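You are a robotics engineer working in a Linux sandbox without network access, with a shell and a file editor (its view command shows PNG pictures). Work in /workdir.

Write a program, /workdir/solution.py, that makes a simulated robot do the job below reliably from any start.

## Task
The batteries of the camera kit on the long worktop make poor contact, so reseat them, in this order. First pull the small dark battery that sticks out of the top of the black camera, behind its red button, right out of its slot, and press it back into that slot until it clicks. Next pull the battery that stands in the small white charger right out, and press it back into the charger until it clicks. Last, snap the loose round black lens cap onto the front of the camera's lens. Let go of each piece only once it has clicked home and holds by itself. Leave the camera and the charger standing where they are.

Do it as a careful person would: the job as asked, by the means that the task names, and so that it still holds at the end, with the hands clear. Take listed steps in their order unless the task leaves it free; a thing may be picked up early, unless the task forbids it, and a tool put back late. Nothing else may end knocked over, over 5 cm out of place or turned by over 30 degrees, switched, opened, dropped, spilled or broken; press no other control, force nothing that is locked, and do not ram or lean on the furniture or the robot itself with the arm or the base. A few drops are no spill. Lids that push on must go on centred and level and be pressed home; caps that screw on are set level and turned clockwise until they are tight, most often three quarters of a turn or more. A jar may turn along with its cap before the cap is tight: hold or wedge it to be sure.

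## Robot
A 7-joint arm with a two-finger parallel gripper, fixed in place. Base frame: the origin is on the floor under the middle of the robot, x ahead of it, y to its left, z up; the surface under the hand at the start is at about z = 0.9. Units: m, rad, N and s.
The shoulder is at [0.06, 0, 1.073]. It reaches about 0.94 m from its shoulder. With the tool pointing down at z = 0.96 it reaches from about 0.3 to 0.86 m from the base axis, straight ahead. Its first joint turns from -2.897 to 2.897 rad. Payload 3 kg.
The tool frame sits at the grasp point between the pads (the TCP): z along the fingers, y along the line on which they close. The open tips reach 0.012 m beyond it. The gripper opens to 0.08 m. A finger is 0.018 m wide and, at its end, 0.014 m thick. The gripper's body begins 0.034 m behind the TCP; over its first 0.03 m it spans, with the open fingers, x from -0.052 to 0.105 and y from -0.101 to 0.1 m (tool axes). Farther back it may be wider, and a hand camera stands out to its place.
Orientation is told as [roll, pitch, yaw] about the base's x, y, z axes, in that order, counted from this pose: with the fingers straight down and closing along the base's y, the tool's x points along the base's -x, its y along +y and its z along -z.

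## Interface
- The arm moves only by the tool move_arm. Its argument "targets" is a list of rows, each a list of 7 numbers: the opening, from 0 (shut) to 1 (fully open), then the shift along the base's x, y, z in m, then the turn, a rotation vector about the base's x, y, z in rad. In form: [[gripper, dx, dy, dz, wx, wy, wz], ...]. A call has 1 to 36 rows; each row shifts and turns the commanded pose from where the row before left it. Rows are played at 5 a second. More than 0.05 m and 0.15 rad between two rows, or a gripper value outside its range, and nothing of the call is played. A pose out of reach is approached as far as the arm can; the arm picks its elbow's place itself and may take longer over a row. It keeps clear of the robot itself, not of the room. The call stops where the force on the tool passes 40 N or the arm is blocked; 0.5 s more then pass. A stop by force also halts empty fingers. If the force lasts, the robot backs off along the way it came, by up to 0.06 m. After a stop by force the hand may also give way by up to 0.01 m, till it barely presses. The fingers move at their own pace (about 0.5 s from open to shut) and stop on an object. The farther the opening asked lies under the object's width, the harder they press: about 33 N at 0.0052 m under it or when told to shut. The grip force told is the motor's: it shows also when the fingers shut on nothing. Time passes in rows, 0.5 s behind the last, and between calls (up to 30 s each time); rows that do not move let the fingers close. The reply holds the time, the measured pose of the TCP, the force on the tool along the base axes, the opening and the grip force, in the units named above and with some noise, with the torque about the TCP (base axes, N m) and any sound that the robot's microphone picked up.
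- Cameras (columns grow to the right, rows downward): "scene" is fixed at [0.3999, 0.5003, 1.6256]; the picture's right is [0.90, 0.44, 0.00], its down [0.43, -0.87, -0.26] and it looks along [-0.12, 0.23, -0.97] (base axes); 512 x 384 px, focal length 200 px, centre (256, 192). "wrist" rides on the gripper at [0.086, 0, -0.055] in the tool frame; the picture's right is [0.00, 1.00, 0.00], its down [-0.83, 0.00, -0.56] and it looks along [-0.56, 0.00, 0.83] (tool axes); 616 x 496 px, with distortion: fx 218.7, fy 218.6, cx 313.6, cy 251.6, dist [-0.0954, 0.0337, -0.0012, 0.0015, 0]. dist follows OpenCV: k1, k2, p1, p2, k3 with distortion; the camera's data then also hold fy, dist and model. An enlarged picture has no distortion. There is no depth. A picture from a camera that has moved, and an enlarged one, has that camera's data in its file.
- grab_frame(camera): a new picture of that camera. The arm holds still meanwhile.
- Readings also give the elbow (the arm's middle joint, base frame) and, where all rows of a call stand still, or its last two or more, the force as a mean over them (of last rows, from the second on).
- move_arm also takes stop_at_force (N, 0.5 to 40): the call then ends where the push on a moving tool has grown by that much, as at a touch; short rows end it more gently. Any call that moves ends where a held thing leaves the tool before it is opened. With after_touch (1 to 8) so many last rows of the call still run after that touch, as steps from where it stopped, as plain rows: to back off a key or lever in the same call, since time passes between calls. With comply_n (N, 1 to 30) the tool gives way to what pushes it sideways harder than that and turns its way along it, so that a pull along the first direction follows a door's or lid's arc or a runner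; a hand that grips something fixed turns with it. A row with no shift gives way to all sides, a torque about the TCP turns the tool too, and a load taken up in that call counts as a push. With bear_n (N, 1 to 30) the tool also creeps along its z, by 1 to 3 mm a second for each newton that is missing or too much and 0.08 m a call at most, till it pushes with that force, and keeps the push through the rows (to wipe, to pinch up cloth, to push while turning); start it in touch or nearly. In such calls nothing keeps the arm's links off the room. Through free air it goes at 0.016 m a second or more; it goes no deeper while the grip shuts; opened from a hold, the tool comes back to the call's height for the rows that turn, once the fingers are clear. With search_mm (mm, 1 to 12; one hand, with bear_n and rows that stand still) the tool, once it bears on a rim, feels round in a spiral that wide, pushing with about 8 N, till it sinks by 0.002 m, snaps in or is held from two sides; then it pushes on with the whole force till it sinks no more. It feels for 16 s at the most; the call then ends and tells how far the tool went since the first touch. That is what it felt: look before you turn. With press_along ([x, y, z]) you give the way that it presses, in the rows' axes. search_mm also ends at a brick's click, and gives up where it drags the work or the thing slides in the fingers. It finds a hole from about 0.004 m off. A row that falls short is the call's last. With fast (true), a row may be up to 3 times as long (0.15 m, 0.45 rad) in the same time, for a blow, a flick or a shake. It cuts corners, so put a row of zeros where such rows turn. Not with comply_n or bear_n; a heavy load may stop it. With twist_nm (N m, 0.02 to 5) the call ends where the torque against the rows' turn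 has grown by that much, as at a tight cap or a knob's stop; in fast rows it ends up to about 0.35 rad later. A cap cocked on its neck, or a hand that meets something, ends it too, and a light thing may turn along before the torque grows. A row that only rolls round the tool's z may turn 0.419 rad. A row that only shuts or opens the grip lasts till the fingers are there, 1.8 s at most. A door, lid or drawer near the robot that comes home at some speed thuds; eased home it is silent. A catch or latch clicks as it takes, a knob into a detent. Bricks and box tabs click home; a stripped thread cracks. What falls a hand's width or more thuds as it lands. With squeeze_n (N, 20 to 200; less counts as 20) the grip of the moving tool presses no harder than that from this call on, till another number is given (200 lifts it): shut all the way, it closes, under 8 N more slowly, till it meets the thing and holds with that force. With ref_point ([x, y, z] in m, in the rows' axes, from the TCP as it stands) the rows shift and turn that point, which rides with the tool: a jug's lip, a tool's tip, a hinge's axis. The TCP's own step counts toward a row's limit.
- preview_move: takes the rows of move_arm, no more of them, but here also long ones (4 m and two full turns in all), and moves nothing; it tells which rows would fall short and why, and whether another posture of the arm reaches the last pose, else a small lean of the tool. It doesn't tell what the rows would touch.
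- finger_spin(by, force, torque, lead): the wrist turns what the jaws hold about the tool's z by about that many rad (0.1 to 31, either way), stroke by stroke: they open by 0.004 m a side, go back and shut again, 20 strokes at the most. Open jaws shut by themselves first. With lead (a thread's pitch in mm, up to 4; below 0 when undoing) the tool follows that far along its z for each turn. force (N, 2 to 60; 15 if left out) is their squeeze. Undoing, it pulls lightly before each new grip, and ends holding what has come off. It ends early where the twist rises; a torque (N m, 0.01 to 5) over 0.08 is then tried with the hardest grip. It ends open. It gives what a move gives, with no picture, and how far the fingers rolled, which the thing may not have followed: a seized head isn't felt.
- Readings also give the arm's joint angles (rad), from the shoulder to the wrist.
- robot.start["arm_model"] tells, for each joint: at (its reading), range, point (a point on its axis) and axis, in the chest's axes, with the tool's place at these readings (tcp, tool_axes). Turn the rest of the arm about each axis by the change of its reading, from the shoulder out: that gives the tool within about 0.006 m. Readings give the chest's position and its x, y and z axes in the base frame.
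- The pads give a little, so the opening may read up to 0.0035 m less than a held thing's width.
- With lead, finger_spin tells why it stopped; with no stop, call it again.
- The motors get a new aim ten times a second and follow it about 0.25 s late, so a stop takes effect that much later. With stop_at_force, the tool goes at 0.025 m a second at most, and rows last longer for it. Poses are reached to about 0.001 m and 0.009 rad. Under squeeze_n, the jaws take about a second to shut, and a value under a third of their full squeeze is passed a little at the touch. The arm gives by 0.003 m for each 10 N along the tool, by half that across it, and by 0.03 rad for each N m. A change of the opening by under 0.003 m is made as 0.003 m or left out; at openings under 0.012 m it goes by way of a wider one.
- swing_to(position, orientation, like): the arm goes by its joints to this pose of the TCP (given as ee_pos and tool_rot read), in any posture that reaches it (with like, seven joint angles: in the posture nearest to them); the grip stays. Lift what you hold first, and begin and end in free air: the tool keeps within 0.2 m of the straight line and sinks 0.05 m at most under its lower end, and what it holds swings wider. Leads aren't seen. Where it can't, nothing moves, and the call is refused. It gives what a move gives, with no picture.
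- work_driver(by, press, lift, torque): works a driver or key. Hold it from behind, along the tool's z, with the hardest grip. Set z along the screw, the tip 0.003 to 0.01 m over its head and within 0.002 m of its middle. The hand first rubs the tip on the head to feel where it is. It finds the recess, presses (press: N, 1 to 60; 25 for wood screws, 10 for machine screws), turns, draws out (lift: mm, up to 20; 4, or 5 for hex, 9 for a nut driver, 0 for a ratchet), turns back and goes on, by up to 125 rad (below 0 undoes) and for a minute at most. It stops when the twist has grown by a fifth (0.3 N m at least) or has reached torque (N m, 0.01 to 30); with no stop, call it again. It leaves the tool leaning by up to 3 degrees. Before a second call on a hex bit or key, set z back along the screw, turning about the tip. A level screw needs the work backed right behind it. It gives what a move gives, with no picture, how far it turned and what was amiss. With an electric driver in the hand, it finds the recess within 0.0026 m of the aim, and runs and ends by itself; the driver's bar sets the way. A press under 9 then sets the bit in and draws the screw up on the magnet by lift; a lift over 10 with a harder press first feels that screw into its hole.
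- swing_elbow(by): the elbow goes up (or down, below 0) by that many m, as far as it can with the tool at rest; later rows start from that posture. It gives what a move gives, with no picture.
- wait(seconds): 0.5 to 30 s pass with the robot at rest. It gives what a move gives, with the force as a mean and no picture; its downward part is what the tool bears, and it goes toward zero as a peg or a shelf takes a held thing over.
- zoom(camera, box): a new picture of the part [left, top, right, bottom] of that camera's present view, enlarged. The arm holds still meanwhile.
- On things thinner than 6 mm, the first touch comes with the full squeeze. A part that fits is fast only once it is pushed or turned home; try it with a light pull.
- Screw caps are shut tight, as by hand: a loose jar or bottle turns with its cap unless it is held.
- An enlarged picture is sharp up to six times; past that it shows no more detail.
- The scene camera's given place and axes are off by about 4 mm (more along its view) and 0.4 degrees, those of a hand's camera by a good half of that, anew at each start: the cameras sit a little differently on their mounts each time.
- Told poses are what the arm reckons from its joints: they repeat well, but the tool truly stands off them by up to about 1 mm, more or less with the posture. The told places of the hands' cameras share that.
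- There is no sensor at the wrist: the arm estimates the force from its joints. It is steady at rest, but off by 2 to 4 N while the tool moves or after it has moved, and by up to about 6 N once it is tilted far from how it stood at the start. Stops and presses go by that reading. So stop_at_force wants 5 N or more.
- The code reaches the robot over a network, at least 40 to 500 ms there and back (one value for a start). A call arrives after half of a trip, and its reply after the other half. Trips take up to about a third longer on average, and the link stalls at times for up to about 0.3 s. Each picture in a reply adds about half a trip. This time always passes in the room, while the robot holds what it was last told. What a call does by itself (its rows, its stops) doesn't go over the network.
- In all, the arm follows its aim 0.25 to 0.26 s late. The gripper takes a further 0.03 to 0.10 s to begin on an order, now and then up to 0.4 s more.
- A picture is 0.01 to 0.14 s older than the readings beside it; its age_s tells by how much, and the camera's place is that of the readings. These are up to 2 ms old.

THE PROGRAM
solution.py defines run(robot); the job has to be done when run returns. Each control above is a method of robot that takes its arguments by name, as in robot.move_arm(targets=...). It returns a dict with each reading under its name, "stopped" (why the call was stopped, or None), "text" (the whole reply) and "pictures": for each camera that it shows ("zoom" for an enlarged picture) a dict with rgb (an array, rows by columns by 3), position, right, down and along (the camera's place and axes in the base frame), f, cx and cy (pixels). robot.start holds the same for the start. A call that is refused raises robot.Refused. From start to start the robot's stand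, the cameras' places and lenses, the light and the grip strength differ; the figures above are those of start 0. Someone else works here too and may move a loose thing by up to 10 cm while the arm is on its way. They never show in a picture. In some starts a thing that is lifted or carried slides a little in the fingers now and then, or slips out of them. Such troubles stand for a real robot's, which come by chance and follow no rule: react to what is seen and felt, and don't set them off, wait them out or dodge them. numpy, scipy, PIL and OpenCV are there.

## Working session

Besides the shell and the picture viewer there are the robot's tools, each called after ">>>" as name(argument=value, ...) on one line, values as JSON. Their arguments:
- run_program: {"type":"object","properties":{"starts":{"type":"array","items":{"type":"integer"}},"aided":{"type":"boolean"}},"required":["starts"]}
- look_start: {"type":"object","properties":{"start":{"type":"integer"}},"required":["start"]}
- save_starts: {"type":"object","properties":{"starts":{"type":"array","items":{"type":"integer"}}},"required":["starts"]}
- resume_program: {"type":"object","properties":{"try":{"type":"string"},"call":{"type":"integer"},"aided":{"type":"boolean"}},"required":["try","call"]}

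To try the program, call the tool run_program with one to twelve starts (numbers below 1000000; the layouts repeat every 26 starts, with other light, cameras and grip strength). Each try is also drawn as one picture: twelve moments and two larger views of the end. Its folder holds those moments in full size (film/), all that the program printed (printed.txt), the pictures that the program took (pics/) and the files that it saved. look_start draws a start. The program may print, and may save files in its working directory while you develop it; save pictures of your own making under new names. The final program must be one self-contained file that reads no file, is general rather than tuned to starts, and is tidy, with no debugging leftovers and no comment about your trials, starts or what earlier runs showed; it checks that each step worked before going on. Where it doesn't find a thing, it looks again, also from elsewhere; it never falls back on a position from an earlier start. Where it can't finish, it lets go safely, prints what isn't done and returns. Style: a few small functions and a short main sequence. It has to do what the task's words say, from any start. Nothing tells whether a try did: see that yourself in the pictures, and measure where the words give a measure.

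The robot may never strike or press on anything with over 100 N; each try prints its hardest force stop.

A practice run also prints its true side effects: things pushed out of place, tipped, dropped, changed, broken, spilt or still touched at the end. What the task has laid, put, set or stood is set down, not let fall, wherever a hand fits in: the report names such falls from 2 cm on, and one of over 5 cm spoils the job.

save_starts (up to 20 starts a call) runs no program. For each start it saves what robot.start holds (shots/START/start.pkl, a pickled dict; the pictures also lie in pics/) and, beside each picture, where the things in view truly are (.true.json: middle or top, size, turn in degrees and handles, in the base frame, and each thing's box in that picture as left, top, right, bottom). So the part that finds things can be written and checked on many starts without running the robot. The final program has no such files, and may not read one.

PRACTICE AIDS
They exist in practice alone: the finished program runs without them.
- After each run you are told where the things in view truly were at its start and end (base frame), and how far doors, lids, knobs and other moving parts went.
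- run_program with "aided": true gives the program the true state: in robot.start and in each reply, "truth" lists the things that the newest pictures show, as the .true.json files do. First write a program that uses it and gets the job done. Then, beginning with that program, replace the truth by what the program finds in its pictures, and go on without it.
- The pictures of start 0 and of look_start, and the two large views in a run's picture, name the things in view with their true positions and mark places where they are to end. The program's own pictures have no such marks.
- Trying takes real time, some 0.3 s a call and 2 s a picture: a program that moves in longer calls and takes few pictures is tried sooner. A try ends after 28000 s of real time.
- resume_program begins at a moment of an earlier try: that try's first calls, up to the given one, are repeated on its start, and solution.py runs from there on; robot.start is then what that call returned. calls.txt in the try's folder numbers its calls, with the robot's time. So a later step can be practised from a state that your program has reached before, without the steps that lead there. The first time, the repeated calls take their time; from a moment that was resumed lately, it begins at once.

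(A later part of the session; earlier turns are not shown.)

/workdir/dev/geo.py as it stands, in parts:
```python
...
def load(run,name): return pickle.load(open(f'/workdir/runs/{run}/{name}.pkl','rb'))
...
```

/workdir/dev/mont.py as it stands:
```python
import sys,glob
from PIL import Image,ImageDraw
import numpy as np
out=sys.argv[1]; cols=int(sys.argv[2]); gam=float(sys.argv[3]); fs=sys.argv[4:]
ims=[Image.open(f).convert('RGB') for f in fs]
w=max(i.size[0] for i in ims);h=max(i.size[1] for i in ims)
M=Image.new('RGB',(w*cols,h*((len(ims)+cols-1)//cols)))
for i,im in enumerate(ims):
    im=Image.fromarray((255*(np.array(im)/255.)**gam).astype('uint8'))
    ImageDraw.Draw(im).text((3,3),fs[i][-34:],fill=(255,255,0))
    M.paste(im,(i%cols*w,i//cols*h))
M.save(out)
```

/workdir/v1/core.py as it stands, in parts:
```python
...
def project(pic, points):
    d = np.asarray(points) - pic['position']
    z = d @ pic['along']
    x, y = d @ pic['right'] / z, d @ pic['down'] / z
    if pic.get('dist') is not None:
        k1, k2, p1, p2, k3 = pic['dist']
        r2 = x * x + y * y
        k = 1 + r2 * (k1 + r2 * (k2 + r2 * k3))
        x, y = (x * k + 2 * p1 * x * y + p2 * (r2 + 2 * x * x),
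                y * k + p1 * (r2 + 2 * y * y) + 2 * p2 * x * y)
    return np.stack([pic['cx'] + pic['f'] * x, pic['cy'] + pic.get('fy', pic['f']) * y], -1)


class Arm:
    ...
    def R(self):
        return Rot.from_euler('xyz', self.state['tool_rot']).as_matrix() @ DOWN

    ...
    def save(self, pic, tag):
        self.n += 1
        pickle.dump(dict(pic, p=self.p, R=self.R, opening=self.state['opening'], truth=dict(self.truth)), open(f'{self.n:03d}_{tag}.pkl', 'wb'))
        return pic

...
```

```bash
cd /workdir; cat $(ls -d runs/* | tail -1)/log.txt | cut -c1-420
```

```text
z0.1 push6 c0.2 F9.0 t0.05/1 Fs12.2/3.2 tilt:pop press:snap
z0.1 push6 c0.3 F9.3 t0.08/2 Fs19.6/2.9 more:pop press:snap
z0.1 push6 c0.2 F9.4 t0.08/2 Fs15.3/2.3 more:pop press:snap
z0.0 push6 c0.2 F9.8 t0.05/2 Fs15.1/1.7 tilt:pop press:snap
z0.0 push6 c0.2 F9.6 t0.05/1 Fs11.9/3.0 tilt:pop press:snap
z-1.4 push6 c-0.2 F7.5 t0.14/8 Fs-1.8/-1.4
z2.1 push9 c0.0 F12.6 t0.14/7 Fs-0.9/-0.9
z2.1 push9 c0.0 F12.4 t0.14/8 Fs-1.1/-1.0
z1.9 push9 c0.0 F12.7 t0.14/8 Fs-0.5/-0.6
z2.2 push9 c0.0 F12.5 t0.14/8 Fs-1.6/-1.6
z1.5 push9 c0.1 F12.0 t0.14/8 Fs-2.3/-1.6
z1.5 push9 c0.0 F11.6 t0.14/8 Fs-2.1/-1.8
z1.5 push6 c1.6 F7.9 t0.14/8 Fs-0.5/-0.3
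z1.5 push6 c1.5 F7.2 t0.14/8 Fs-1.9/-2.2
z1.4 push6 c1.6 F6.7 t0.14/8 Fs-0.7/-0.6
z1.4 push6 c1.6 F10.2 t0.14/8 Fs-1.0/-1.0
z1.6 push6 c1.3 F9.2 t0.14/8 Fs-0.9/-0.9
z1.9 push6 c1.4 F6.4 t0.14/8 Fs-0.8/-0.9
z1.3 push4 c0.0 F4.7 t0.14/8 Fs-0.1/-0.2
z1.5 push4 c0.1 F4.2 t0.14/8 Fs-2.1/-2.0
z1.5 push4 c0.0 F4.4 t0.14/7 Fs-0.3/-0.4
z1.5 push4 c0.0 F2.5 t0.14/8 Fs-0.7/-0.6
z1.3 push4 c0.1 F3.5 t0.14/7 Fs-1.6/-1.6
z0.2 push4 c0.3 F6.1 t0.08/3 Fs28.3/2.8 LOOSE :stopped in row 1: the held thing left the tool; the commanded pose is now the measured one more:pop top:snap
z0.1 push6 c0.2 F8.9 t0.05/1 off[ 1.5  1.  15.4] -> [-0.6  1.3  0.6] 4s host[0. 0. 0.] t1 the tool went since the first touch: [-0.0019, 0.0001, -0.0145] stopped in row 2: it sank and bears again, or is held from two sides; the commanded pose is now the measured one Fs16.1/2.9 tilt:pop search:stopped in row 2: it sank and bears again, or is held from two sides; the commanded pose i press:snap
z0.2 push6 c0.1 F9.3 t0.05/0 off[-0.3  1.7 14.9] -> [ 0.5 -0.4  0.6] 4s host[ 0. -1.  0.] t0 the tool went since the first touch: [0.0011, -0.0023, -0.0145] stopped in row 2: it sank and bears again, or is held from two sides; the commanded pose is now the measured one Fs12.5/2.7 tilt:pop search:stopped in row 2: it sank and bears again, or is held from two sides; the commanded pose i press:snap
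z0.1 push6 c0.3 F10.0 t0.05/0 off[-1.1 -0.7  7.2] Fs15.3/2.5 tilt:pop press:snap
z0.1 push6 c0.1 F10.0 t0.05/0 off[ 1.7  2.1 18.7] -> [ 2.   2.3 18.3] 17s host[-1.  1.  0.] t0 the tool went since the first touch: [0.0002, 0.0002, -0.0002] FAIL tilt:pop
```

```bash
cd /workdir; ls runs/041_start0/pics/*zoom.png | wc -l; python3 dev/mont.py m.png 4 0.8 $(ls runs/041_start0/pics/*zoom.png | sed -n '5,8p;23,26p'); python3 -c "
from PIL import Image
i=Image.open('/workdir/m.png'); i.resize((i.size[0]*5//8,i.size[1]*5//8)).save('/workdir/m.png')"
```

```text
29
```

View /workdir/m.png

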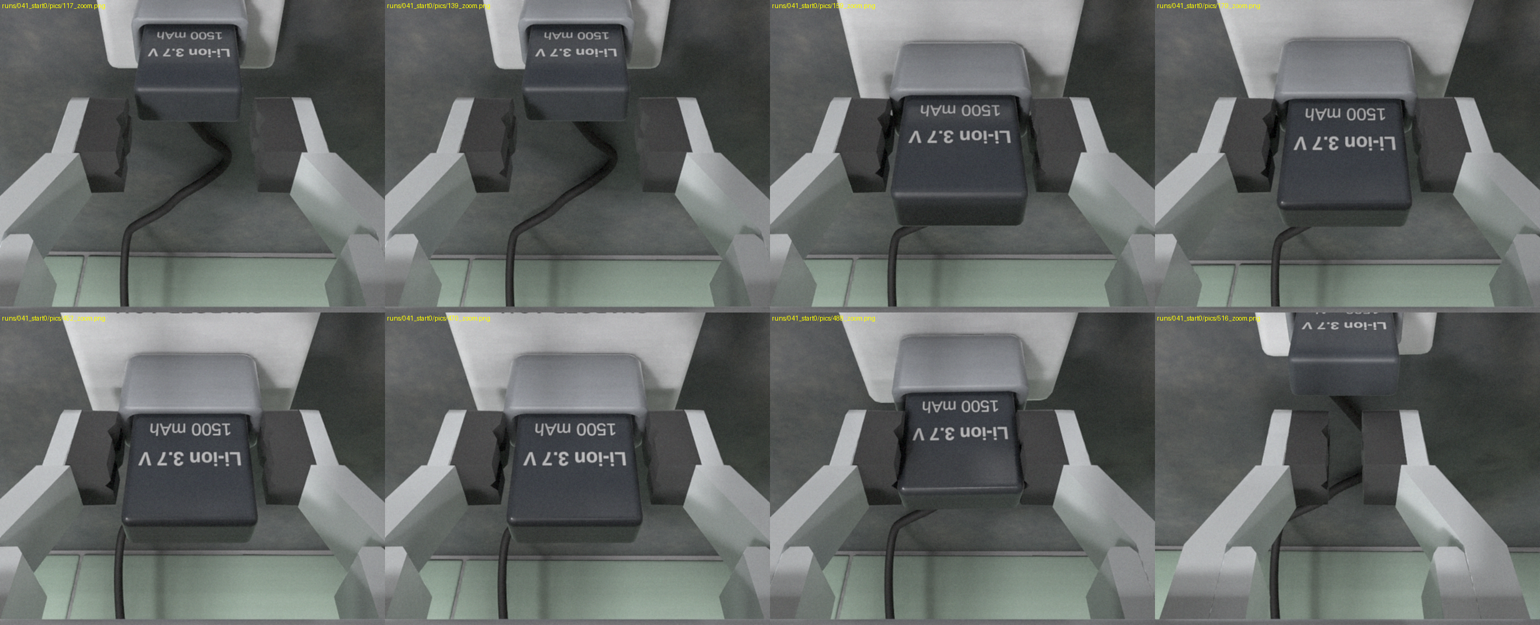

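```bash
cd /workdir; for s in 5 12 13; do grep -E '^(lever|out|in )' runs/038_start$s/log.txt | cut -c1-200; done; grep -h '^out' runs/03[68]_start*/log.txt | python3 -c "
import sys,re
for l in sys.stdin:
    n=[float(x) for x in re.findall(r'-?\d+\.?\d*',l)]
    print('cam' if 'camera' in l else 'chg',round(1000*(n[2]-n[11]),1),'t',n[13],end='; ')"; grep -h '^high' runs/038*/log.txt | cut -c1-150
```

```text
lever 0.0006 0.04 camera [0.676, -0.36, 0.948] y-90.0 t0 | camera b [0.698, -0.311, 0.971] y-90.0 t2 tilt:pop
out [ 0.699  -0.3106  1.0234] 0.0 camera [0.676, -0.36, 0.948] y-90.0 t0 | camera b [0.699, -0.311, 0.963] y-91.0 t0 out:stopped in row 5: the held thing left the tool; the commanded pose is now the m
in 0.0109 0 2.0 LATCHED camera [0.675, -0.361, 0.948] y-90.0 t0 | camera b [0.699, -0.312, 0.963] y-91.0 t0 touch:snap
lever 0.0006 0.04 battery  [0.726, -0.151, 0.921] y-90.0 t0 | spare ba [0.731, -0.151, 0.955] y-90.0 t1 tilt:pop more:snap unpush:pop
out [ 0.7329 -0.1513  1.0014] 0.0298 battery  [0.726, -0.151, 0.921] y-90.0 t0 | spare ba [0.732, -0.152, 0.993] y-90.0 t2
in 0.0009 0.012 21.1 LATCHED battery  [0.726, -0.151, 0.921] y-90.0 t0 | spare ba [0.732, -0.152, 0.948] y-90.0 t0 press:snap
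lever 0.0007 0.04 camera [0.36, 0.626, 0.948] y1.0 t0 | camera b [0.311, 0.648, 0.967] y0.0 t1 tilt:pop
out [0.3101 0.6497 1.0395] 0.0293 camera [0.36, 0.626, 0.948] y1.0 t0 | camera b [0.31, 0.65, 1.014] y0.0 t1
in 0.0044 0.009 15.1 LATCHED camera [0.361, 0.626, 0.948] y0.0 t0 | camera b [0.312, 0.65, 0.963] y0.0 t0 press:snap
lever 0.0006 0.04 battery  [0.15, 0.676, 0.921] y0.0 t0 | spare ba [0.15, 0.681, 0.955] y0.0 t1 tilt:pop more:snap unpush:pop
out [0.1498 0.6832 1.0006] 0.0296 battery  [0.15, 0.676, 0.921] y0.0 t0 | spare ba [0.15, 0.682, 0.993] y0.0 t1
in 0.001 0.009 14.1 LATCHED battery  [0.15, 0.675, 0.921] y0.0 t0 | spare ba [0.15, 0.682, 0.948] y0.0 t0 press:snap
lever 0.0001 0.04 camera [0.676, -0.361, 0.948] y-89.0 t0 | camera b [0.698, -0.311, 0.97] y-90.0 t2 tilt:pop
out [ 0.6991 -0.3103  1.0395] 0.0292 camera [0.676, -0.361, 0.948] y-89.0 t0 | camera b [0.699, -0.31, 1.018] y-90.0 t2
in 0.0012 0.012 20.8 LATCHED camera [0.677, -0.362, 0.948] y-89.0 t0 | camera b [0.7, -0.313, 0.963] y-90.0 t0 press:snap
lever 0.0003 0.04 battery  [0.724, -0.151, 0.929] y-90.0 t1 | spare ba [0.731, -0.151, 0.955] y-90.0 t1 tilt:pop more:snap
lever 0.0002 0.06 battery  [0.725, -0.15, 0.921] y-90.0 t0 | spare ba [0.731, -0.15, 0.955] y-90.0 t1 shut:pop push:snap tilt:pop
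out [ 0.7311 -0.1506  1.0012] 0.0297 battery  [0.725, -0.15, 0.921] y-90.0 t0 | spare ba [0.73, -0.151, 0.994] y-90.0 t1
in 0.0008 0.018 30.4 LOOSE battery  [0.726, -0.151, 0.921] y-90.0 t0 | spare ba [0.732, -0.151, 0.948] y-90.0 t0
cam 21.7 t 3.0; chg 7.3 t 2.0; cam 24.1 t 2.0; chg 8.0 t 3.0; cam 25.5 t 1.0; chg 7.6 t 1.0; cam 21.5 t 2.0; chg 7.2 t 1.0; cam 22.3 t 2.0; chg 9.0 t 1.0; cam 60.4 t 0.0; chg 8.4 t 2.0; cam 21.7 t 2.0; chg 8.5 t 1.0; cam 22.3 t 0.0; chg 8.3 t 0.0; cam 21.6 t 1.0; chg 8.2 t 1.0; cam 22.3 t 1.0; chg 7.9 t 2.0; 
```

```bash
cd /workdir; cat > v1/d.py <<'EOF'
import glob,pickle,numpy as np,cv2,re
from PIL import Image
def L(tag,runs='03[68]',k=None):
    out=[]
    for d in sorted(glob.glob(f'/workdir/runs/{runs}_start*'),key=lambda s:int(s.split('start')[1])):
        fs=sorted(glob.glob(d+f'/*_{tag}.pkl'))
        if k is not None: fs=fs[k:k+1] if k>=0 else fs[k:][:1]
        for f in fs: out.append(dict(pickle.load(open(f,'rb')),start=int(d.split('start')[1]),file=f))
    return out
def tile(ims,cols,scale=1,g=0.75):
    ims=[cv2.resize(i if i.ndim==3 else np.dstack([i]*3),None,fx=scale,fy=scale,interpolation=cv2.INTER_AREA) for i in ims]
    h=max(i.shape[0] for i in ims); w=max(i.shape[1] for i in ims)
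    M=np.zeros((h*((len(ims)+cols-1)//cols),w*cols,3),'uint8')
    for i,im in enumerate(ims): M[i//cols*h:i//cols*h+im.shape[0],i%cols*w:i%cols*w+im.shape[1]]=255*(np.clip(im,0,255)/255.)**g
    Image.fromarray(M).save('/workdir/m.png')
EOF
cd v1; python3 -c "
from d import *
ims=[]
for i,s in enumerate((0,4,5,8,9)):
    ims+=[L('cam',k=i%3)[s]['rgb'],L('front',k=0)[s]['rgb'],L('capgrip',k=0)[s]['rgb'],L('held',k=0)[s]['rgb'],L('low',k=0)[s]['rgb']]
tile(ims,5,0.55)"
```

```text
(no output)
```

View /workdir/m.png

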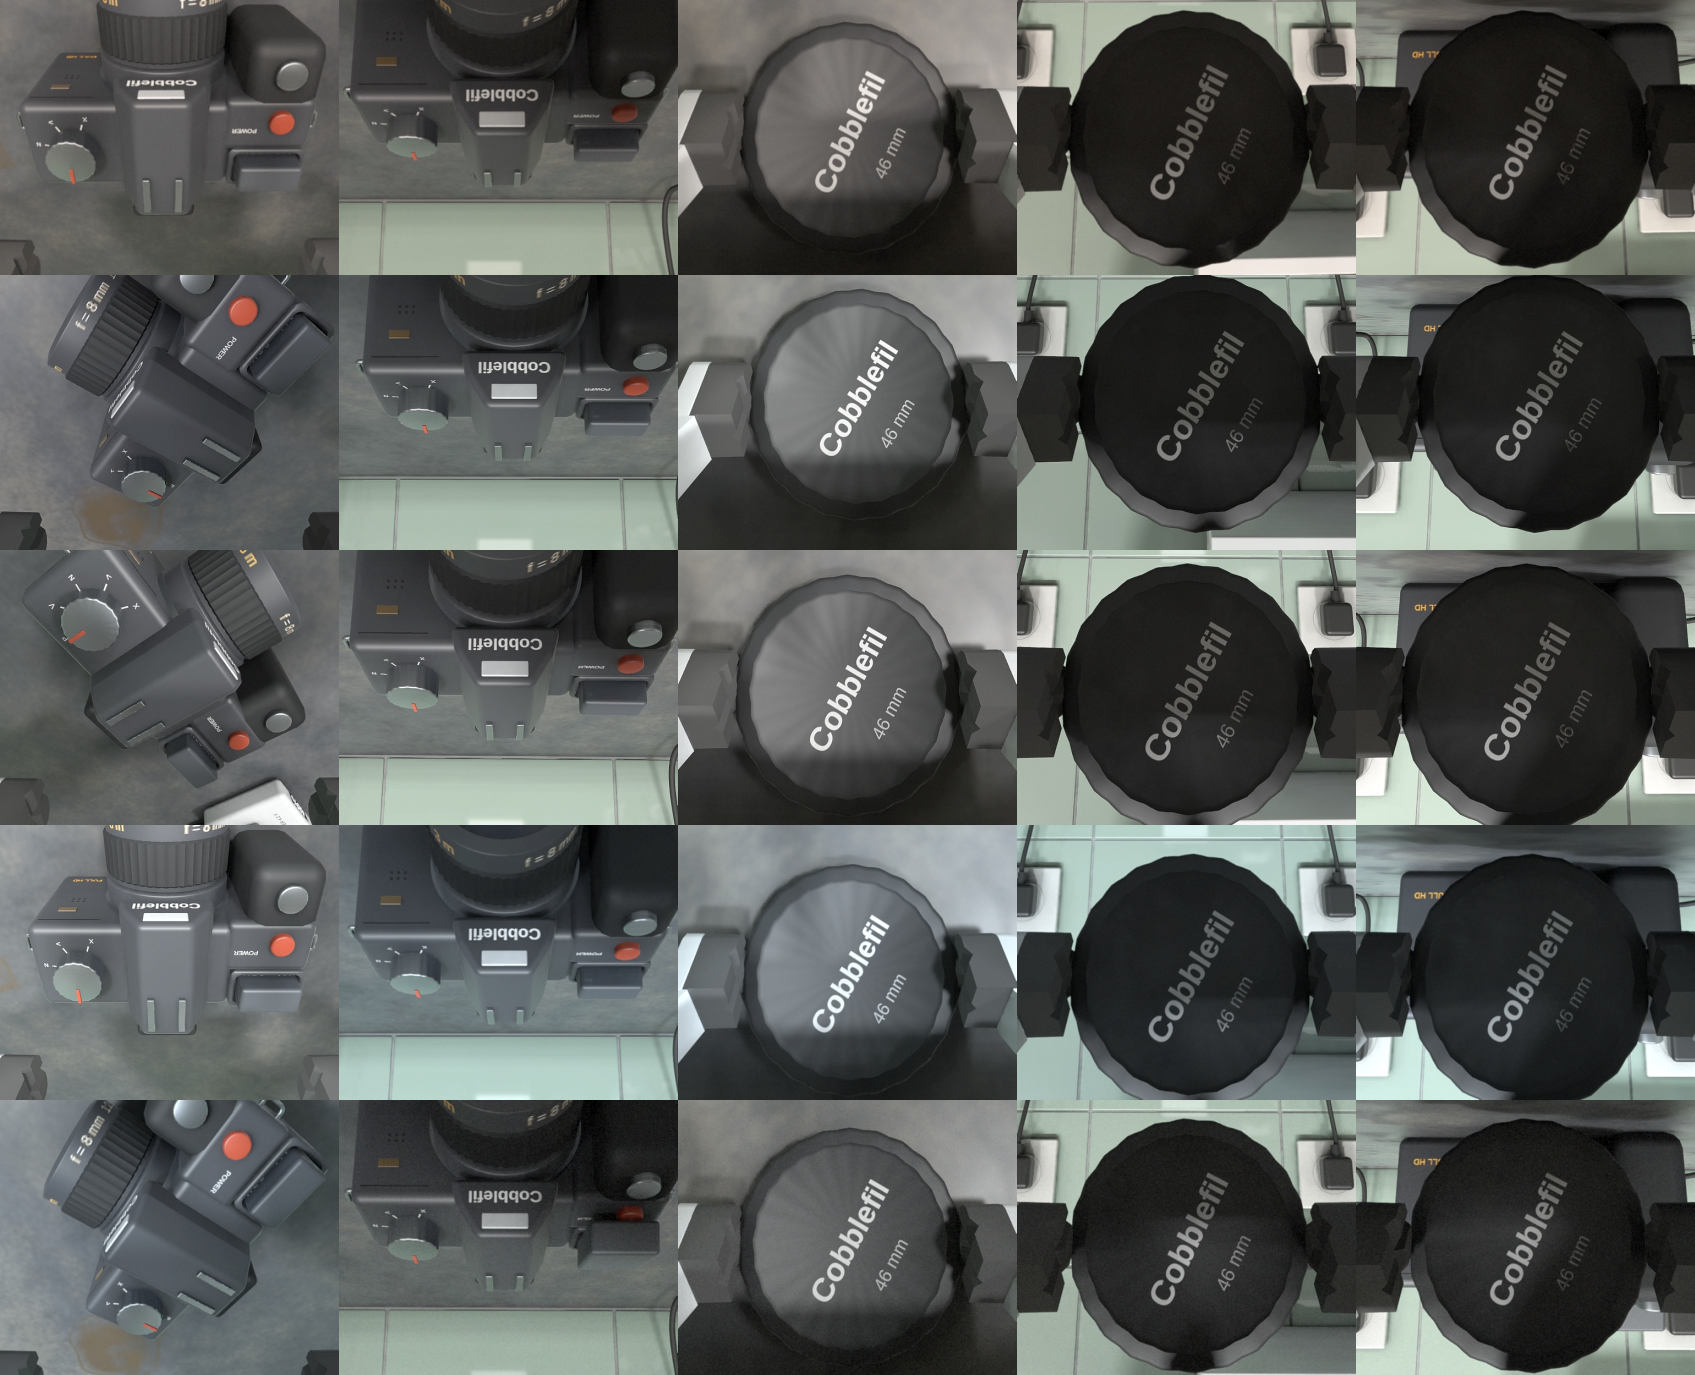

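```bash
cd /workdir; cat > v1/see.py <<'EOF'
import cv2
import numpy as np
from scipy.optimize import least_squares
from scipy.spatial.transform import Rotation as Rot
UP = np.array([0.0, 0.0, 1.0])
TABLE = 0.9
BUTTON = np.array([-0.052, -0.004, 0.0745])
DIAL_MARK = np.array([0.045, 0.020, 0.0825])
FLASH = np.array([0.002, -0.022, 0.0875])


def turn(vector):
    return Rot.from_rotvec(vector).as_matrix()


def place(pose, local):
    """Base coordinates of points on a thing that stands at pose (x, y, z, yaw)."""
    return pose[:3] + np.asarray(local) @ turn(UP * pose[3]).T


def axes(pic):
    return np.stack([pic['right'], pic['down'], pic['along']], 1)


def corrected(pic, error):
    """The picture with its camera shifted and turned by the mounting error."""
    right, down, along = (axes(pic) @ turn(error[3:])).T
    return dict(pic, position=pic['position'] + axes(pic) @ error[:3], right=right, down=down, along=along)


def project(pic, points):
    """Pixels of points in a picture without distortion."""
    d = (np.asarray(points) - pic['position']) @ axes(pic)
    return d[..., :2] / np.maximum(d[..., 2:], 1e-6) * pic['f'] + [pic['cx'], pic['cy']]


def onto(pic, pixels, z):
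    """Where the rays through the pixels meet the level z."""
    xy = (np.asarray(pixels, float) - [pic['cx'], pic['cy']]) / pic['f']
    rays = xy @ axes(pic)[:, :2].T + pic['along']
    return pic['position'] + rays * (z - pic['position'][2]) / np.minimum(rays[..., 2:], -1e-3)


def undistorted(pic):
    if pic.get('dist') is None:
        return pic
    lens = np.array([[pic['f'], 0, pic['cx']], [0, pic['fy'], pic['cy']], [0, 0, 1]])
    plain = np.array([[pic['f'], 0, pic['cx']], [0, pic['f'], pic['cy']], [0, 0, 1]])
    return dict(pic, dist=None, rgb=cv2.undistort(pic['rgb'], lens, np.array(pic['dist']), None, plain))


def grey(pic, blur=1.0):
    return cv2.GaussianBlur(pic['rgb'].mean(2).astype('f4'), (0, 0), blur)


def patches(pic, mask, z):
    """Centre, width, length and centre pixel of each patch of a mask, laid on the level z."""
    found = []
    for outline in cv2.findContours(mask.astype('u1'), cv2.RETR_EXTERNAL, cv2.CHAIN_APPROX_NONE)[0]:
        moments = cv2.moments(outline)
        if moments['m00'] > 1:
            points = onto(pic, outline[:, 0], z)
            centre, sides, angle = cv2.minAreaRect(points[:, :2].astype('f4') * 1000)
            found.append(dict(centre=np.append(np.divide(centre, 1000), z), angle=np.radians(angle),
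                              width=min(sides) / 1000, length=max(sides) / 1000,
                              pixel=np.array([moments['m10'], moments['m01']]) / moments['m00']))
    return found


def red_patches(pic):
    r, g, b = cv2.GaussianBlur(pic['rgb'].astype('f4'), (0, 0), 0.8).transpose(2, 0, 1)
    return patches(pic, np.minimum(r - g, r - 2 * g + b) / (r + 25) > 0.15, TABLE + 0.078)


def camera_guess(pic):
    """Pose of the camera from its red button and the red mark on its dial, or None."""
    reds, span = red_patches(pic), DIAL_MARK - BUTTON
    for button in (p for p in reds if 0.008 < p['width'] and p['length'] < 0.022):
        for mark in (p for p in reds if p['width'] < 0.005 and 0.003 < p['length'] < 0.014):
            start = onto(pic, button['pixel'], TABLE + BUTTON[2])
            d = onto(pic, mark['pixel'], TABLE + DIAL_MARK[2]) - start
            if abs(np.linalg.norm(d) - np.linalg.norm(span)) < 0.006:
                yaw = np.arctan2(d[1], d[0]) - np.arctan2(span[1], span[0])
                return np.append(start - turn(UP * yaw) @ BUTTON, yaw)
    return None


def flash_pixel(pic, pose):
    """Middle of the camera's white flash window, or None."""
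    point = place(pose, FLASH)
    pixel, mm = project(pic, point), pic['f'] / np.linalg.norm(point - pic['position']) / 1000
    image = cv2.morphologyEx(grey(pic), cv2.MORPH_OPEN, np.ones((2 * int(0.8 * mm) + 1,) * 2))
    near = cv2.getRectSubPix(image, (int(26 * mm), int(12 * mm)), tuple(pixel))
    low, high = np.percentile(near, [20, 95])
    found = [p['pixel'] for p in patches(pic, image > (low + high) / 2, point[2])
             if 0.015 < p['length'] < 0.024 and np.linalg.norm(p['pixel'] - pixel) < 5 * mm]
    return found[0] if found else None


def landmarks(pic, pose, flash):
    """Pairs of a point on the camera and the pixel where the picture shows it."""
    reds, seen = [p['pixel'] for p in red_patches(pic)], []
    for local in (BUTTON, DIAL_MARK):
        point = place(pose, local)
        reach = 0.008 * pic['f'] / np.linalg.norm(point - pic['position'])
        seen += [(local, q) for q in reds if np.linalg.norm(q - project(pic, point)) < reach][:1]
    pixel = flash_pixel(pic, pose) if flash else None
    return seen if pixel is None else seen + [(FLASH, pixel)]
EOF
cd v1; cat > c1.py <<'EOF'
from d import *; from see import *
def tp(p,n='camera'):
    t=p['truth'][n]; return np.array([*t['centre'][:2],0.9,np.radians(t['yaw'])])
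obs=[]; cams=L('cam'); S=sorted({p['start'] for p in cams})
for p in cams:
    g=camera_guess(p); s=landmarks(p,tp(p),True)
    print(p['start'],None if g is None else np.round((g-tp(p))*[1e3,1e3,1e3,57.3],1),len(s),end=' | ')
    obs+=[(S.index(p['start']),p,[0,1,2][[id(BUTTON),id(DIAL_MARK),id(FLASH)].index(id(l))],q,tp(p)) for l,q in s]
def f(x):
    M=x[:9].reshape(3,3); E=x[9:].reshape(-1,6)
    r=[(project(corrected(p,E[i]),place(t,M[k]))-q)/p['f']*np.linalg.norm(place(t,M[k])-p['position'])/0.0003 for i,p,k,q,t in obs]
    return np.concatenate(r+[(E[:,:3]/0.002).ravel(),(E[:,3:]/0.004).ravel()])
s=least_squares(f,np.r_[BUTTON,DIAL_MARK,FLASH,np.zeros(6*len(S))],x_scale=0.001)
print(); print(np.round(s.x[:9].reshape(3,3),5)); print(np.round(s.x[9:].reshape(-1,6)*1000,1)); r=f(s.x)[:2*len(obs)].reshape(-1,2)*0.3
for k in range(3): print(k,np.round(np.sqrt((r[[o[2]==k for o in obs]]**2).mean(0)),2),sum(o[2]==k for o in obs))
EOF
python3 c1.py
```

```text
1 [-2.8 -1.8  0.   0.6] 2 | 1 [-3.4 -0.2  0.  -0.2] 2 | 1 [-1.4 -3.6  0.   0.5] 3 | 2 [-0.8  1.2  0.   0.3] 3 | 2 [ 0.6  1.6  0.  -0.2] 3 | 2 [-1.1 -0.7  0.   0.1] 3 | 3 [1.7 0.1 0.  0.4] 3 | 3 [ 0.8 -2.5  0.  -0.5] 2 | 3 [1.5 1.3 0.  0.1] 3 | 4 [-3.6  0.2  0.   0.4] 3 | 4 [-2.6  2.1  0.  -0.3] 3 | 4 [-2.3 -2.1  0.   0.2] 2 | 5 [-0.5  1.3  0.   0.3] 3 | 5 [ 0.5  1.6  0.  -0.3] 3 | 5 [-0.6  0.1  0.  -0.1] 3 | 6 [-2.3 -3.8  0.   0.5] 2 | 6 [-5.1 -0.8  0.  -0.2] 2 | 6 [ 3.2 -4.3  0.   0.3] 3 | 7 [ 0.4 -1.3  0.   0.3] 3 | 7 [-1.6 -2.2  0.  -0.5] 2 | 7 [1.6 0.6 0.  0.2] 3 | 8 [-1.5  1.8  0.   0.6] 3 | 8 [ 0.1  0.5  0.  -0.3] 3 | 8 [-2.7  0.4  0.   0.3] 3 | 9 [-3.  -1.1  0.   0. ] 3 | 9 [-1.8  1.2  0.  -0.6] 3 | 9 [-2.  -3.9  0.   0. ] 3 | 10 [0.  3.6 0.  0.4] 3 | 10 [ 2.8  1.5  0.  -0.3] 3 | 10 [-2.9  1.9  0.   0.1] 3 |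 11 [-1.5 -0.7  0.   0.3] 3 | 11 [-1.7 -0.8  0.  -0.4] 3 | 11 [-0.1 -1.4  0.   0.1] 3 | 12 [-0.4  3.   0.   0.5] 3 | 12 [ 1.8  0.8  0.  -0.3] 3 | 12 [-2.9  1.8  0.   0. ] 3 | 13 [ 0.6 -1.   0.   0.2] 3 | 13 [-0.1 -1.6  0.  -0.5] 3 | 13 [ 0.2 -0.5  0.  -0.1] 3 | 14 [-1.1  0.2  0.   0.2] 3 | 14 [-1.5 -1.   0.  -0.5] 3 | 14 [-1.6  0.7  0.  -0.3] 3 | 
[[-0.05106 -0.00401  0.07944]
 [ 0.04301  0.01779  0.09012]
 [ 0.00206 -0.02365  0.09188]]
[[ 0.6  5.3 -0.8  1.7  3.5  2.9]
 [-1.3  1.8 -3.  -1.3 -0.8  0.1]
 [ 2.8  2.6 -0.1 -1.5 -2.3 -1.6]
 [-3.   2.5 -0.3 -1.9 -1.6 -0.8]
 [ 0.   2.6 -1.2 -3.1 -5.1 -3. ]
 [-1.1  4.8 -0.1 -8.7 -6.3  0.8]
 [ 1.   3.5  3.6 -2.5  3.9 -1.4]
 [ 1.1  1.4  2.2  0.7 -4.5 -0.3]
 [-0.4  4.9 -2.7 -3.5  1.7 -1.8]
 [ 0.1  0.1 -0.9  0.5  1.8  0.1]
 [-0.4  3.4  3.6 -0.2  2.1 -0.7]
 [ 1.9  0.9  0.2  2.7 -5.3 -1.2]
 [-0.1  2.3 -2.8 -0.6  2.4 -1.9]
 [ 1.5  2.5  2.5 -0.2 -4.9 -5.2]]
0 [0.45 0.39] 42
1 [0.35 0.31] 42
2 [1.14 0.6 ] 35
```

```bash
cd /workdir/v1; cat > c1.py <<'EOF'
from d import *; from see import *
def tp(p,n='camera'):
    t=p['truth'][n]; return np.array([*t['centre'][:2],0.9,np.radians(t['yaw'])])
obs=[]; cams=L('cam'); S=sorted({p['start'] for p in cams})
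for n,p in enumerate(cams):
    s=landmarks(p,tp(p),False)
    obs+=[(S.index(p['start']),p,[0,1,2][[id(BUTTON),id(DIAL_MARK),id(FLASH)].index(id(l))],q,tp(p),n%3) for l,q in s]
def f(x):
    M=x[:9].reshape(3,3); E=x[9:].reshape(-1,6)
    r=[(project(corrected(p,E[i]),place(t,M[k]))-q)/p['f']*np.linalg.norm(place(t,M[k])-p['position'])/0.0002 for i,p,k,q,t,_ in obs]
    return np.concatenate(r+[(E[:,:3]/0.002).ravel(),(E[:,3:]/0.004).ravel(),(M[2]-FLASH)*1e4])
s=least_squares(f,np.r_[BUTTON,DIAL_MARK,FLASH,np.zeros(6*len(S))],x_scale=0.001)
print(np.round(s.x[:9].reshape(3,3),5)); E=s.x[9:].reshape(-1,6)*1000; print(np.round(E.mean(0),1),np.round(E.std(0),1)); r=f(s.x)[:2*len(obs)].reshape(-1,2)*0.2
for k in range(2):
  for v in range(3):
    m=[o[2]==k and o[5]==v for o in obs]; print(k,v,np.round(r[m].mean(0),2),np.round(r[m].std(0),2))
EOF
python3 c1.py
```

```text
[[-0.05187 -0.00405  0.07578]
 [ 0.04409  0.01809  0.08668]
 [ 0.002   -0.022    0.0875 ]]
[-0.3  0.9 -0.  -0.9  0.1  0.1] [1.4 1.5 2.4 3.5 1.8 1.8]
0 0 [-0.02 -0.01] [0.13 0.17]
0 1 [ 0.01 -0.01] [0.27 0.39]
0 2 [0.01 0.02] [0.48 0.35]
1 0 [ 0.02 -0.05] [0.23 0.15]
1 1 [-0.    0.04] [0.38 0.29]
1 2 [-0.02  0.02] [0.27 0.32]
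```

```bash
cd /workdir/v1; python3 - <<'EOF'
s=open('c1.py').read()
s=s.replace("E=x[9:].reshape(-1,6)\n","E=x[9:].reshape(-1,10)\n").replace("corrected(p,E[i]),place(t,M[k])","corrected(p,E[i,:6]),place(t+E[i,6:],M[k])").replace("(E[:,3:]/0.004).ravel()","(E[:,3:6]/0.003).ravel(),(E[:,6:9]/0.0006).ravel(),E[:,9]/0.001").replace("np.zeros(6*len(S))","np.zeros(10*len(S))").replace("E=s.x[9:].reshape(-1,6)*1000;","E=s.x[9:].reshape(-1,10)*1000; print(np.round(E[:,6:],1).T);").replace("/0.0002 for","/0.0001 for").replace("*0.2\n","*0.1\n")
open('c1.py','w').write(s)
EOF
python3 c1.py
```

```text
[[-0.05207 -0.00408  0.07506]
 [ 0.04427  0.01815  0.08599]
 [ 0.002   -0.022    0.0875 ]]
[[-1.1 -0.   0.1 -0.9  0.6 -0.4  0.2  0.3  0.   0.3  0.5  0.3 -0.2 -0.7]
 [-0.6  0.1 -0.2  0.3  0.6  0.6  0.5 -0.4 -0.  -0.  -0.2 -0.  -0.2  0.2]
 [-0.2 -0.2 -0.  -0.1 -0.1 -0.2  0.2  0.2 -0.3  0.   0.2  0.1 -0.2  0.2]
 [ 0.5  0.3 -0.1  0.  -0.1  0.3 -0.1 -0.1 -0.1  0.1 -0.1  0.  -0.2 -0.3]]
[-0.3  0.4 -0.  -1.   0.4  0.3 -0.1  0.  -0.   0. ] [1.2 1.5 2.3 2.4 1.6 1.8 0.5 0.3 0.2 0.2]
0 0 [-0.03 -0.02] [0.09 0.14]
0 1 [ 0.01 -0.  ] [0.06 0.06]
0 2 [0.01 0.02] [0.08 0.1 ]
1 0 [ 0.02 -0.05] [0.12 0.14]
1 1 [-0.    0.04] [0.08 0.09]
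1 2 [-0.02  0.01] [0.05 0.09]
```

```bash
cd /workdir/v1; cat > c2.py <<'EOF'
from d import *; from see import *
def tp(p,n='camera'):
    t=p['truth'][n]; return np.array([*t['centre'][:2],0.9,np.radians(t['yaw'])])
obs=[]; cams=L('cam'); S=sorted({p['start'] for p in cams}); fr=[p for p in L('front') if p['start'] not in (9,11)]
ix=lambda l:[id(BUTTON),id(DIAL_MARK),id(FLASH)].index(id(l))
for n,p in enumerate(cams):
    obs+=[(S.index(p['start']),-1,p,ix(l),q,tp(p),n%3) for l,q in landmarks(p,tp(p),False)]
for n,p in enumerate(fr):
    s=landmarks(p,tp(p),True); print(len(s),end=' ')
    obs+=[(S.index(p['start']),n,p,ix(l),q,tp(p),3) for l,q in s]
N=len(S)
def f(x):
    M=x[:9].reshape(3,3); E=x[9:9+10*N].reshape(-1,10); F=x[9+10*N:].reshape(-1,4)
    r=[(project(corrected(p,E[i,:6]),place(t+E[i,6:]+(F[j] if j>=0 else 0),M[k]))-q)/p['f']*np.linalg.norm(place(t,M[k])-p['position'])/0.0001 for i,j,p,k,q,t,_ in obs]
    return np.concatenate(r+[(E[:,:3]/0.002).ravel(),(E[:,3:6]/0.003).ravel(),(E[:,6:9]/0.0006).ravel(),E[:,9]/0.001,(F[:,:3]/0.0006).ravel(),F[:,3]/0.005,(M[2]-FLASH)/0.002])
s=least_squares(f,np.r_[BUTTON,DIAL_MARK,FLASH,np.zeros(10*N+4*len(fr))],x_scale=0.001)
print(np.round(s.x[:9].reshape(3,3),5)); E=s.x[9:9+10*N].reshape(-1,10)*1000;F=s.x[9+10*N:].reshape(-1,4)*1000; print(np.round(E.mean(0),1),np.round(E.std(0),1),np.round(F.mean(0),1),np.round(F.std(0),1)); r=f(s.x)[:2*len(obs)].reshape(-1,2)*0.1
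for k in range(3):
  for v in range(4):
    m=[o[3]==k and o[6]==v for o in obs]
    if any(m): print(k,v,np.round(r[m].mean(0),2),np.round(r[m].std(0),2))
pickle.dump({st:E[i,:6]/1000 for i,st in enumerate(S)},open('E.pkl','wb'))
EOF
python3 c2.py
```

```text
3 3 3 3 2 3 2 3 3 3 3 3 3 3 3 [[-0.05197 -0.00405  0.07535]
 [ 0.04418  0.01811  0.08625]
 [ 0.00224 -0.02306  0.0881 ]]
[-0.3  0.6  0.1 -1.   0.4  0.5 -0.1  0.  -0.   0. ] [1.2 1.5 2.3 2.5 1.6 2.  0.5 0.3 0.2 0.2] [ 0.1  0.  -0.   0.2] [0.3 0.3 0.2 3.4]
0 0 [-0.03 -0.02] [0.09 0.14]
0 1 [ 0.01 -0.  ] [0.06 0.06]
0 2 [0.01 0.02] [0.08 0.1 ]
0 3 [0. 0.] [0.02 0.03]
1 0 [ 0.02 -0.04] [0.12 0.14]
1 1 [-0.    0.04] [0.09 0.09]
1 2 [-0.02  0.01] [0.05 0.09]
1 3 [ 0. -0.] [0.02 0.02]
2 3 [-0. -0.] [0.03 0.04]
```

```bash
cd /workdir/v1; python3 - <<'EOF'
s=open('see.py').read()
s=s.replace("[-0.052, -0.004, 0.0745]","[-0.0520, -0.0040, 0.0753]").replace("[0.045, 0.020, 0.0825]","[0.0442, 0.0181, 0.0862]").replace("[0.002, -0.022, 0.0875]","[0.0022, -0.0231, 0.0881]")
s+='''

def sample(image, pixels):
    pixels = np.asarray(pixels, 'f4')
    return cv2.remap(image, pixels[..., 0], pixels[..., 1], cv2.INTER_LINEAR, borderMode=cv2.BORDER_REPLICATE)


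def fit_outline(pic, outline, spread, reaches):
    """Fit outline(change) -> (points, directions to the brighter side) to the picture's edges.

    Returns the change, which is expected within the spread, and the share of points on an edge.
    """
    image, change = np.log(grey(pic, 1.5) + 15), np.zeros(len(spread))
    for reach in reaches:
        points, bright = outline(change)
        steps = np.linspace(-reach, reach, 61)
        pixels = project(pic, points[:, None] + steps[:, None] * bright[:, None])
        across = project(pic, points + 0.001 * bright) - project(pic, points)
        mm = np.linalg.norm(across, axis=1, keepdims=True)
        rise = sample(image, pixels + 0.4 * across[:, None]) - sample(image, pixels - 0.4 * across[:, None])
        edges = pixels[np.arange(len(points)), rise.argmax(1)]
        weight = np.clip(rise.max(1) / 0.25, 0.02, 1)

        def misses(x):
            return ((project(pic, outline(x)[0]) - edges) * across / mm ** 2).sum(1)

        soft = 150 * reach
        change = least_squares(lambda x: np.r_[weight * np.arctan(misses(x) / soft) * soft / 0.6, x / spread],
                               change, x_scale=spread).x
    return change, np.mean((np.abs(misses(change)) < 0.5) & (weight > 0.3))


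def fit_cap(pic, centre, normal, spread, reaches, hinge):
    angles = np.linspace(0, 2 * np.pi, 120, endpoint=False)
    radial = np.outer(np.cos(angles), hinge) + np.outer(np.sin(angles), np.cross(normal, hinge))
    frame = np.stack([hinge, np.cross(normal, hinge), normal], 1)

    def outline(x):
        out = radial @ turn(hinge * x[3]).T
        return centre + frame @ x[:3] + CAP_RADIUS * out, out

    x, share = fit_outline(pic, outline, np.array(spread), reaches)
    return centre + frame @ x[:3], turn(hinge * x[3]) @ normal, share, x


CAP_RADIUS = 0.0293
def fit_charger(pic, pose):
    along = np.linspace(-0.03, 0.03, 25)
    sides = [[s * 0.0357, v, 0.022, -s, 0, 0] for s in (-1, 1) for v in along]
    back = [[s * u, 0.0393, 0.0235, 0, -1, 0] for s in (-1, 1) for u in np.linspace(0.021, 0.031, 8)]
    edges = np.array(sides + back)

    def outline(x):
        moved = pose + [x[0], x[1], 0, x[2]]
        return place(moved, edges[:, :3]), edges[:, 3:] @ turn(UP * moved[3]).T

    x, share = fit_outline(pic, outline, np.array([0.01, 0.01, 0.2]), (0.012, 0.005, 0.002))
    return pose + [x[0], x[1], 0, x[2]], share
'''
open('see.py','w').write(s)
EOF
cat > c3.py <<'EOF'
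from d import *; from see import *
E=pickle.load(open('E.pkl','rb')); rng=np.random.default_rng(0)
def tp(p,n='camera'):
    t=p['truth'][n]; return np.array([*t['centre'][:2],0.9,np.radians(t['yaw'])])
for p in L('front'):
    if p['start'] not in (9,11) and len(landmarks(p,tp(p),True))<3: print(p['file'],[l for l,q in landmarks(p,tp(p),True)])
for k in (0,1):
  for p in L('chg','038',k=k):
    t=tp(p,'battery charger'); q=corrected(p,E[p['start']])
    pose,sh=fit_charger(q,t+rng.uniform(-1,1,4)*[.007,.007,0,.1]); print(p['start'],np.round(turn(-UP*t[3])@(pose-t)[:3]*1e3,1)[:2],round((pose-t)[3]*57.3,1),round(sh,2),end='|')
  print()
for tag in ('held','low'):
  print(tag)
  for p in L(tag):
    q=corrected(p,E[p['start']]); t=p['truth']['lens cap']; R=p['R']; n=R@(turn([0,np.radians(48),0])@np.diag([-1,1,-1.])).T@UP
    c=np.array(t['centre']); c0=p['p']+R@[-0.009,0,0.012]+n*0.0065
    C,N,sh,x=fit_cap(q,c0,n,[0.001,0.004,0.004,0.05],(0.006,0.003,0.001),R[:,1])
    print(p['start'],np.round(1000*np.array([(C-c)@R[:,1],(C-c)[2],(C-c)@n]),1),'piv',round(np.degrees(np.arccos(N[2])),1),t['tilt'],round(sh,2),end=' |\n' if tag=='low' else ' | ')
EOF
python3 c3.py
```

```text
/workdir/runs/038_start6/020_front.pkl [array([-0.052 , -0.004 ,  0.0753]), array([0.0442, 0.0181, 0.0862])]
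/workdir/runs/038_start6/026_front.pkl [array([-0.052 , -0.004 ,  0.0753]), array([0.0442, 0.0181, 0.0862])]
5 [-1.   1.3] -0.0 1.0|6 [0.1 0.9] -0.1 1.0|7 [0.4 0.8] -0.0 1.0|8 [0.3 0.1] -0.1 1.0|9 [ 0.5 -0.4] -0.0 1.0|10 [0.3 0.3] -0.1 0.82|11 [0.  0.4] -0.0 0.97|12 [0.5 0.9] -0.1 0.71|13 [0.1 0.2] -0.1 0.98|14 [0.1 0.9] -0.1 0.62|
5 [-0.6  0.9] -0.0 0.98|6 [-0.2  0.4] -0.1 0.97|7 [0.4 0.7] -0.1 0.98|8 [ 0.4 -0.3] -0.2 0.97|9 [ 0.2 -0.4] -0.0 1.0|10 [0.2 0.2] -0.1 0.8|11 [ 0.6 -0.5] -0.0 0.98|12 [0.1 0.8] -0.1 0.65|13 [ 0.5 -0.3] -0.0 0.98|14 [-0.1  0.2] 0.0 0.97|
held
1 [-0.1  1.   4. ] piv 90.5 90 0.98 | 3 [-0.1  1.  -3.3] piv 89.6 91 0.57 | 4 [0.1 1.4 2.8] piv 90.3 90 0.98 | 5 [0.4 1.6 1.9] piv 89.6 88 0.98 | 6 [0.4 2.4 2.2] piv 90.2 89 0.94 | 6 [0.3 2.2 1.9] piv 90.5 91 0.95 | 6 [-0.   1.7  2.5] piv 90.1 92 0.87 | 7 [0.3 2.1 2.1] piv 90.2 90 0.85 | 7 [-0.5  2.   2.8] piv 90.3 90 0.85 | 7 [-0.5  1.8  2.6] piv 90.0 90 0.84 | 8 [-0.6  1.7  3.3] piv 90.3 90 0.81 | 9 [-0.2  0.7  2.5] piv 90.4 90 0.96 | 10 [ 0.   0.3 -3.3] piv 89.0 90 0.56 | 11 [-0.3  2.3  3.5] piv 90.0 89 0.92 | 12 [-0.7  1.9  3.6] piv 90.6 90 0.91 | 13 [-0.1  1.6  2.6] piv 90.6 91 0.96 | 14 [ 0.3  0.9 -3.9] piv 89.3 90 0.55 | low
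1 [-0.2  1.2  3.6] piv 90.3 90 0.93 |
3 [0.2 1.5 4. ] piv 90.8 90 0.88 |
4 [1.1 1.8 2.4] piv 89.8 90 0.92 |
5 [0.7 1.7 1.7] piv 89.6 88 0.92 |
6 [0.1 1.5 2.1] piv 89.9 90 0.92 |
6 [-0.3  2.3  1.8] piv 90.1 92 0.85 |
6 [-0.   2.6  1.7] piv 89.8 92 0.84 |
7 [-0.1  2.   2.8] piv 90.1 90 0.81 |
7 [0.2 1.9 2.4] piv 90.3 90 0.81 |
7 [-0.2  1.9  2.9] piv 90.2 90 0.82 |
8 [-0.9  1.7  3.1] piv 90.1 88 0.82 |
9 [-1.   1.3  3. ] piv 90.3 90 0.89 |
10 [-0.6  1.8  2.5] piv 90.1 90 0.77 |
11 [-1.2  1.6  3.2] piv 90.1 89 0.89 |
12 [-1.   1.8  3.6] piv 90.3 90 0.86 |
13 [0.3 1.4 3.5] piv 90.4 91 0.92 |
14 [0.8 2.5 1.4] piv 90.4 90 0.84 |
```

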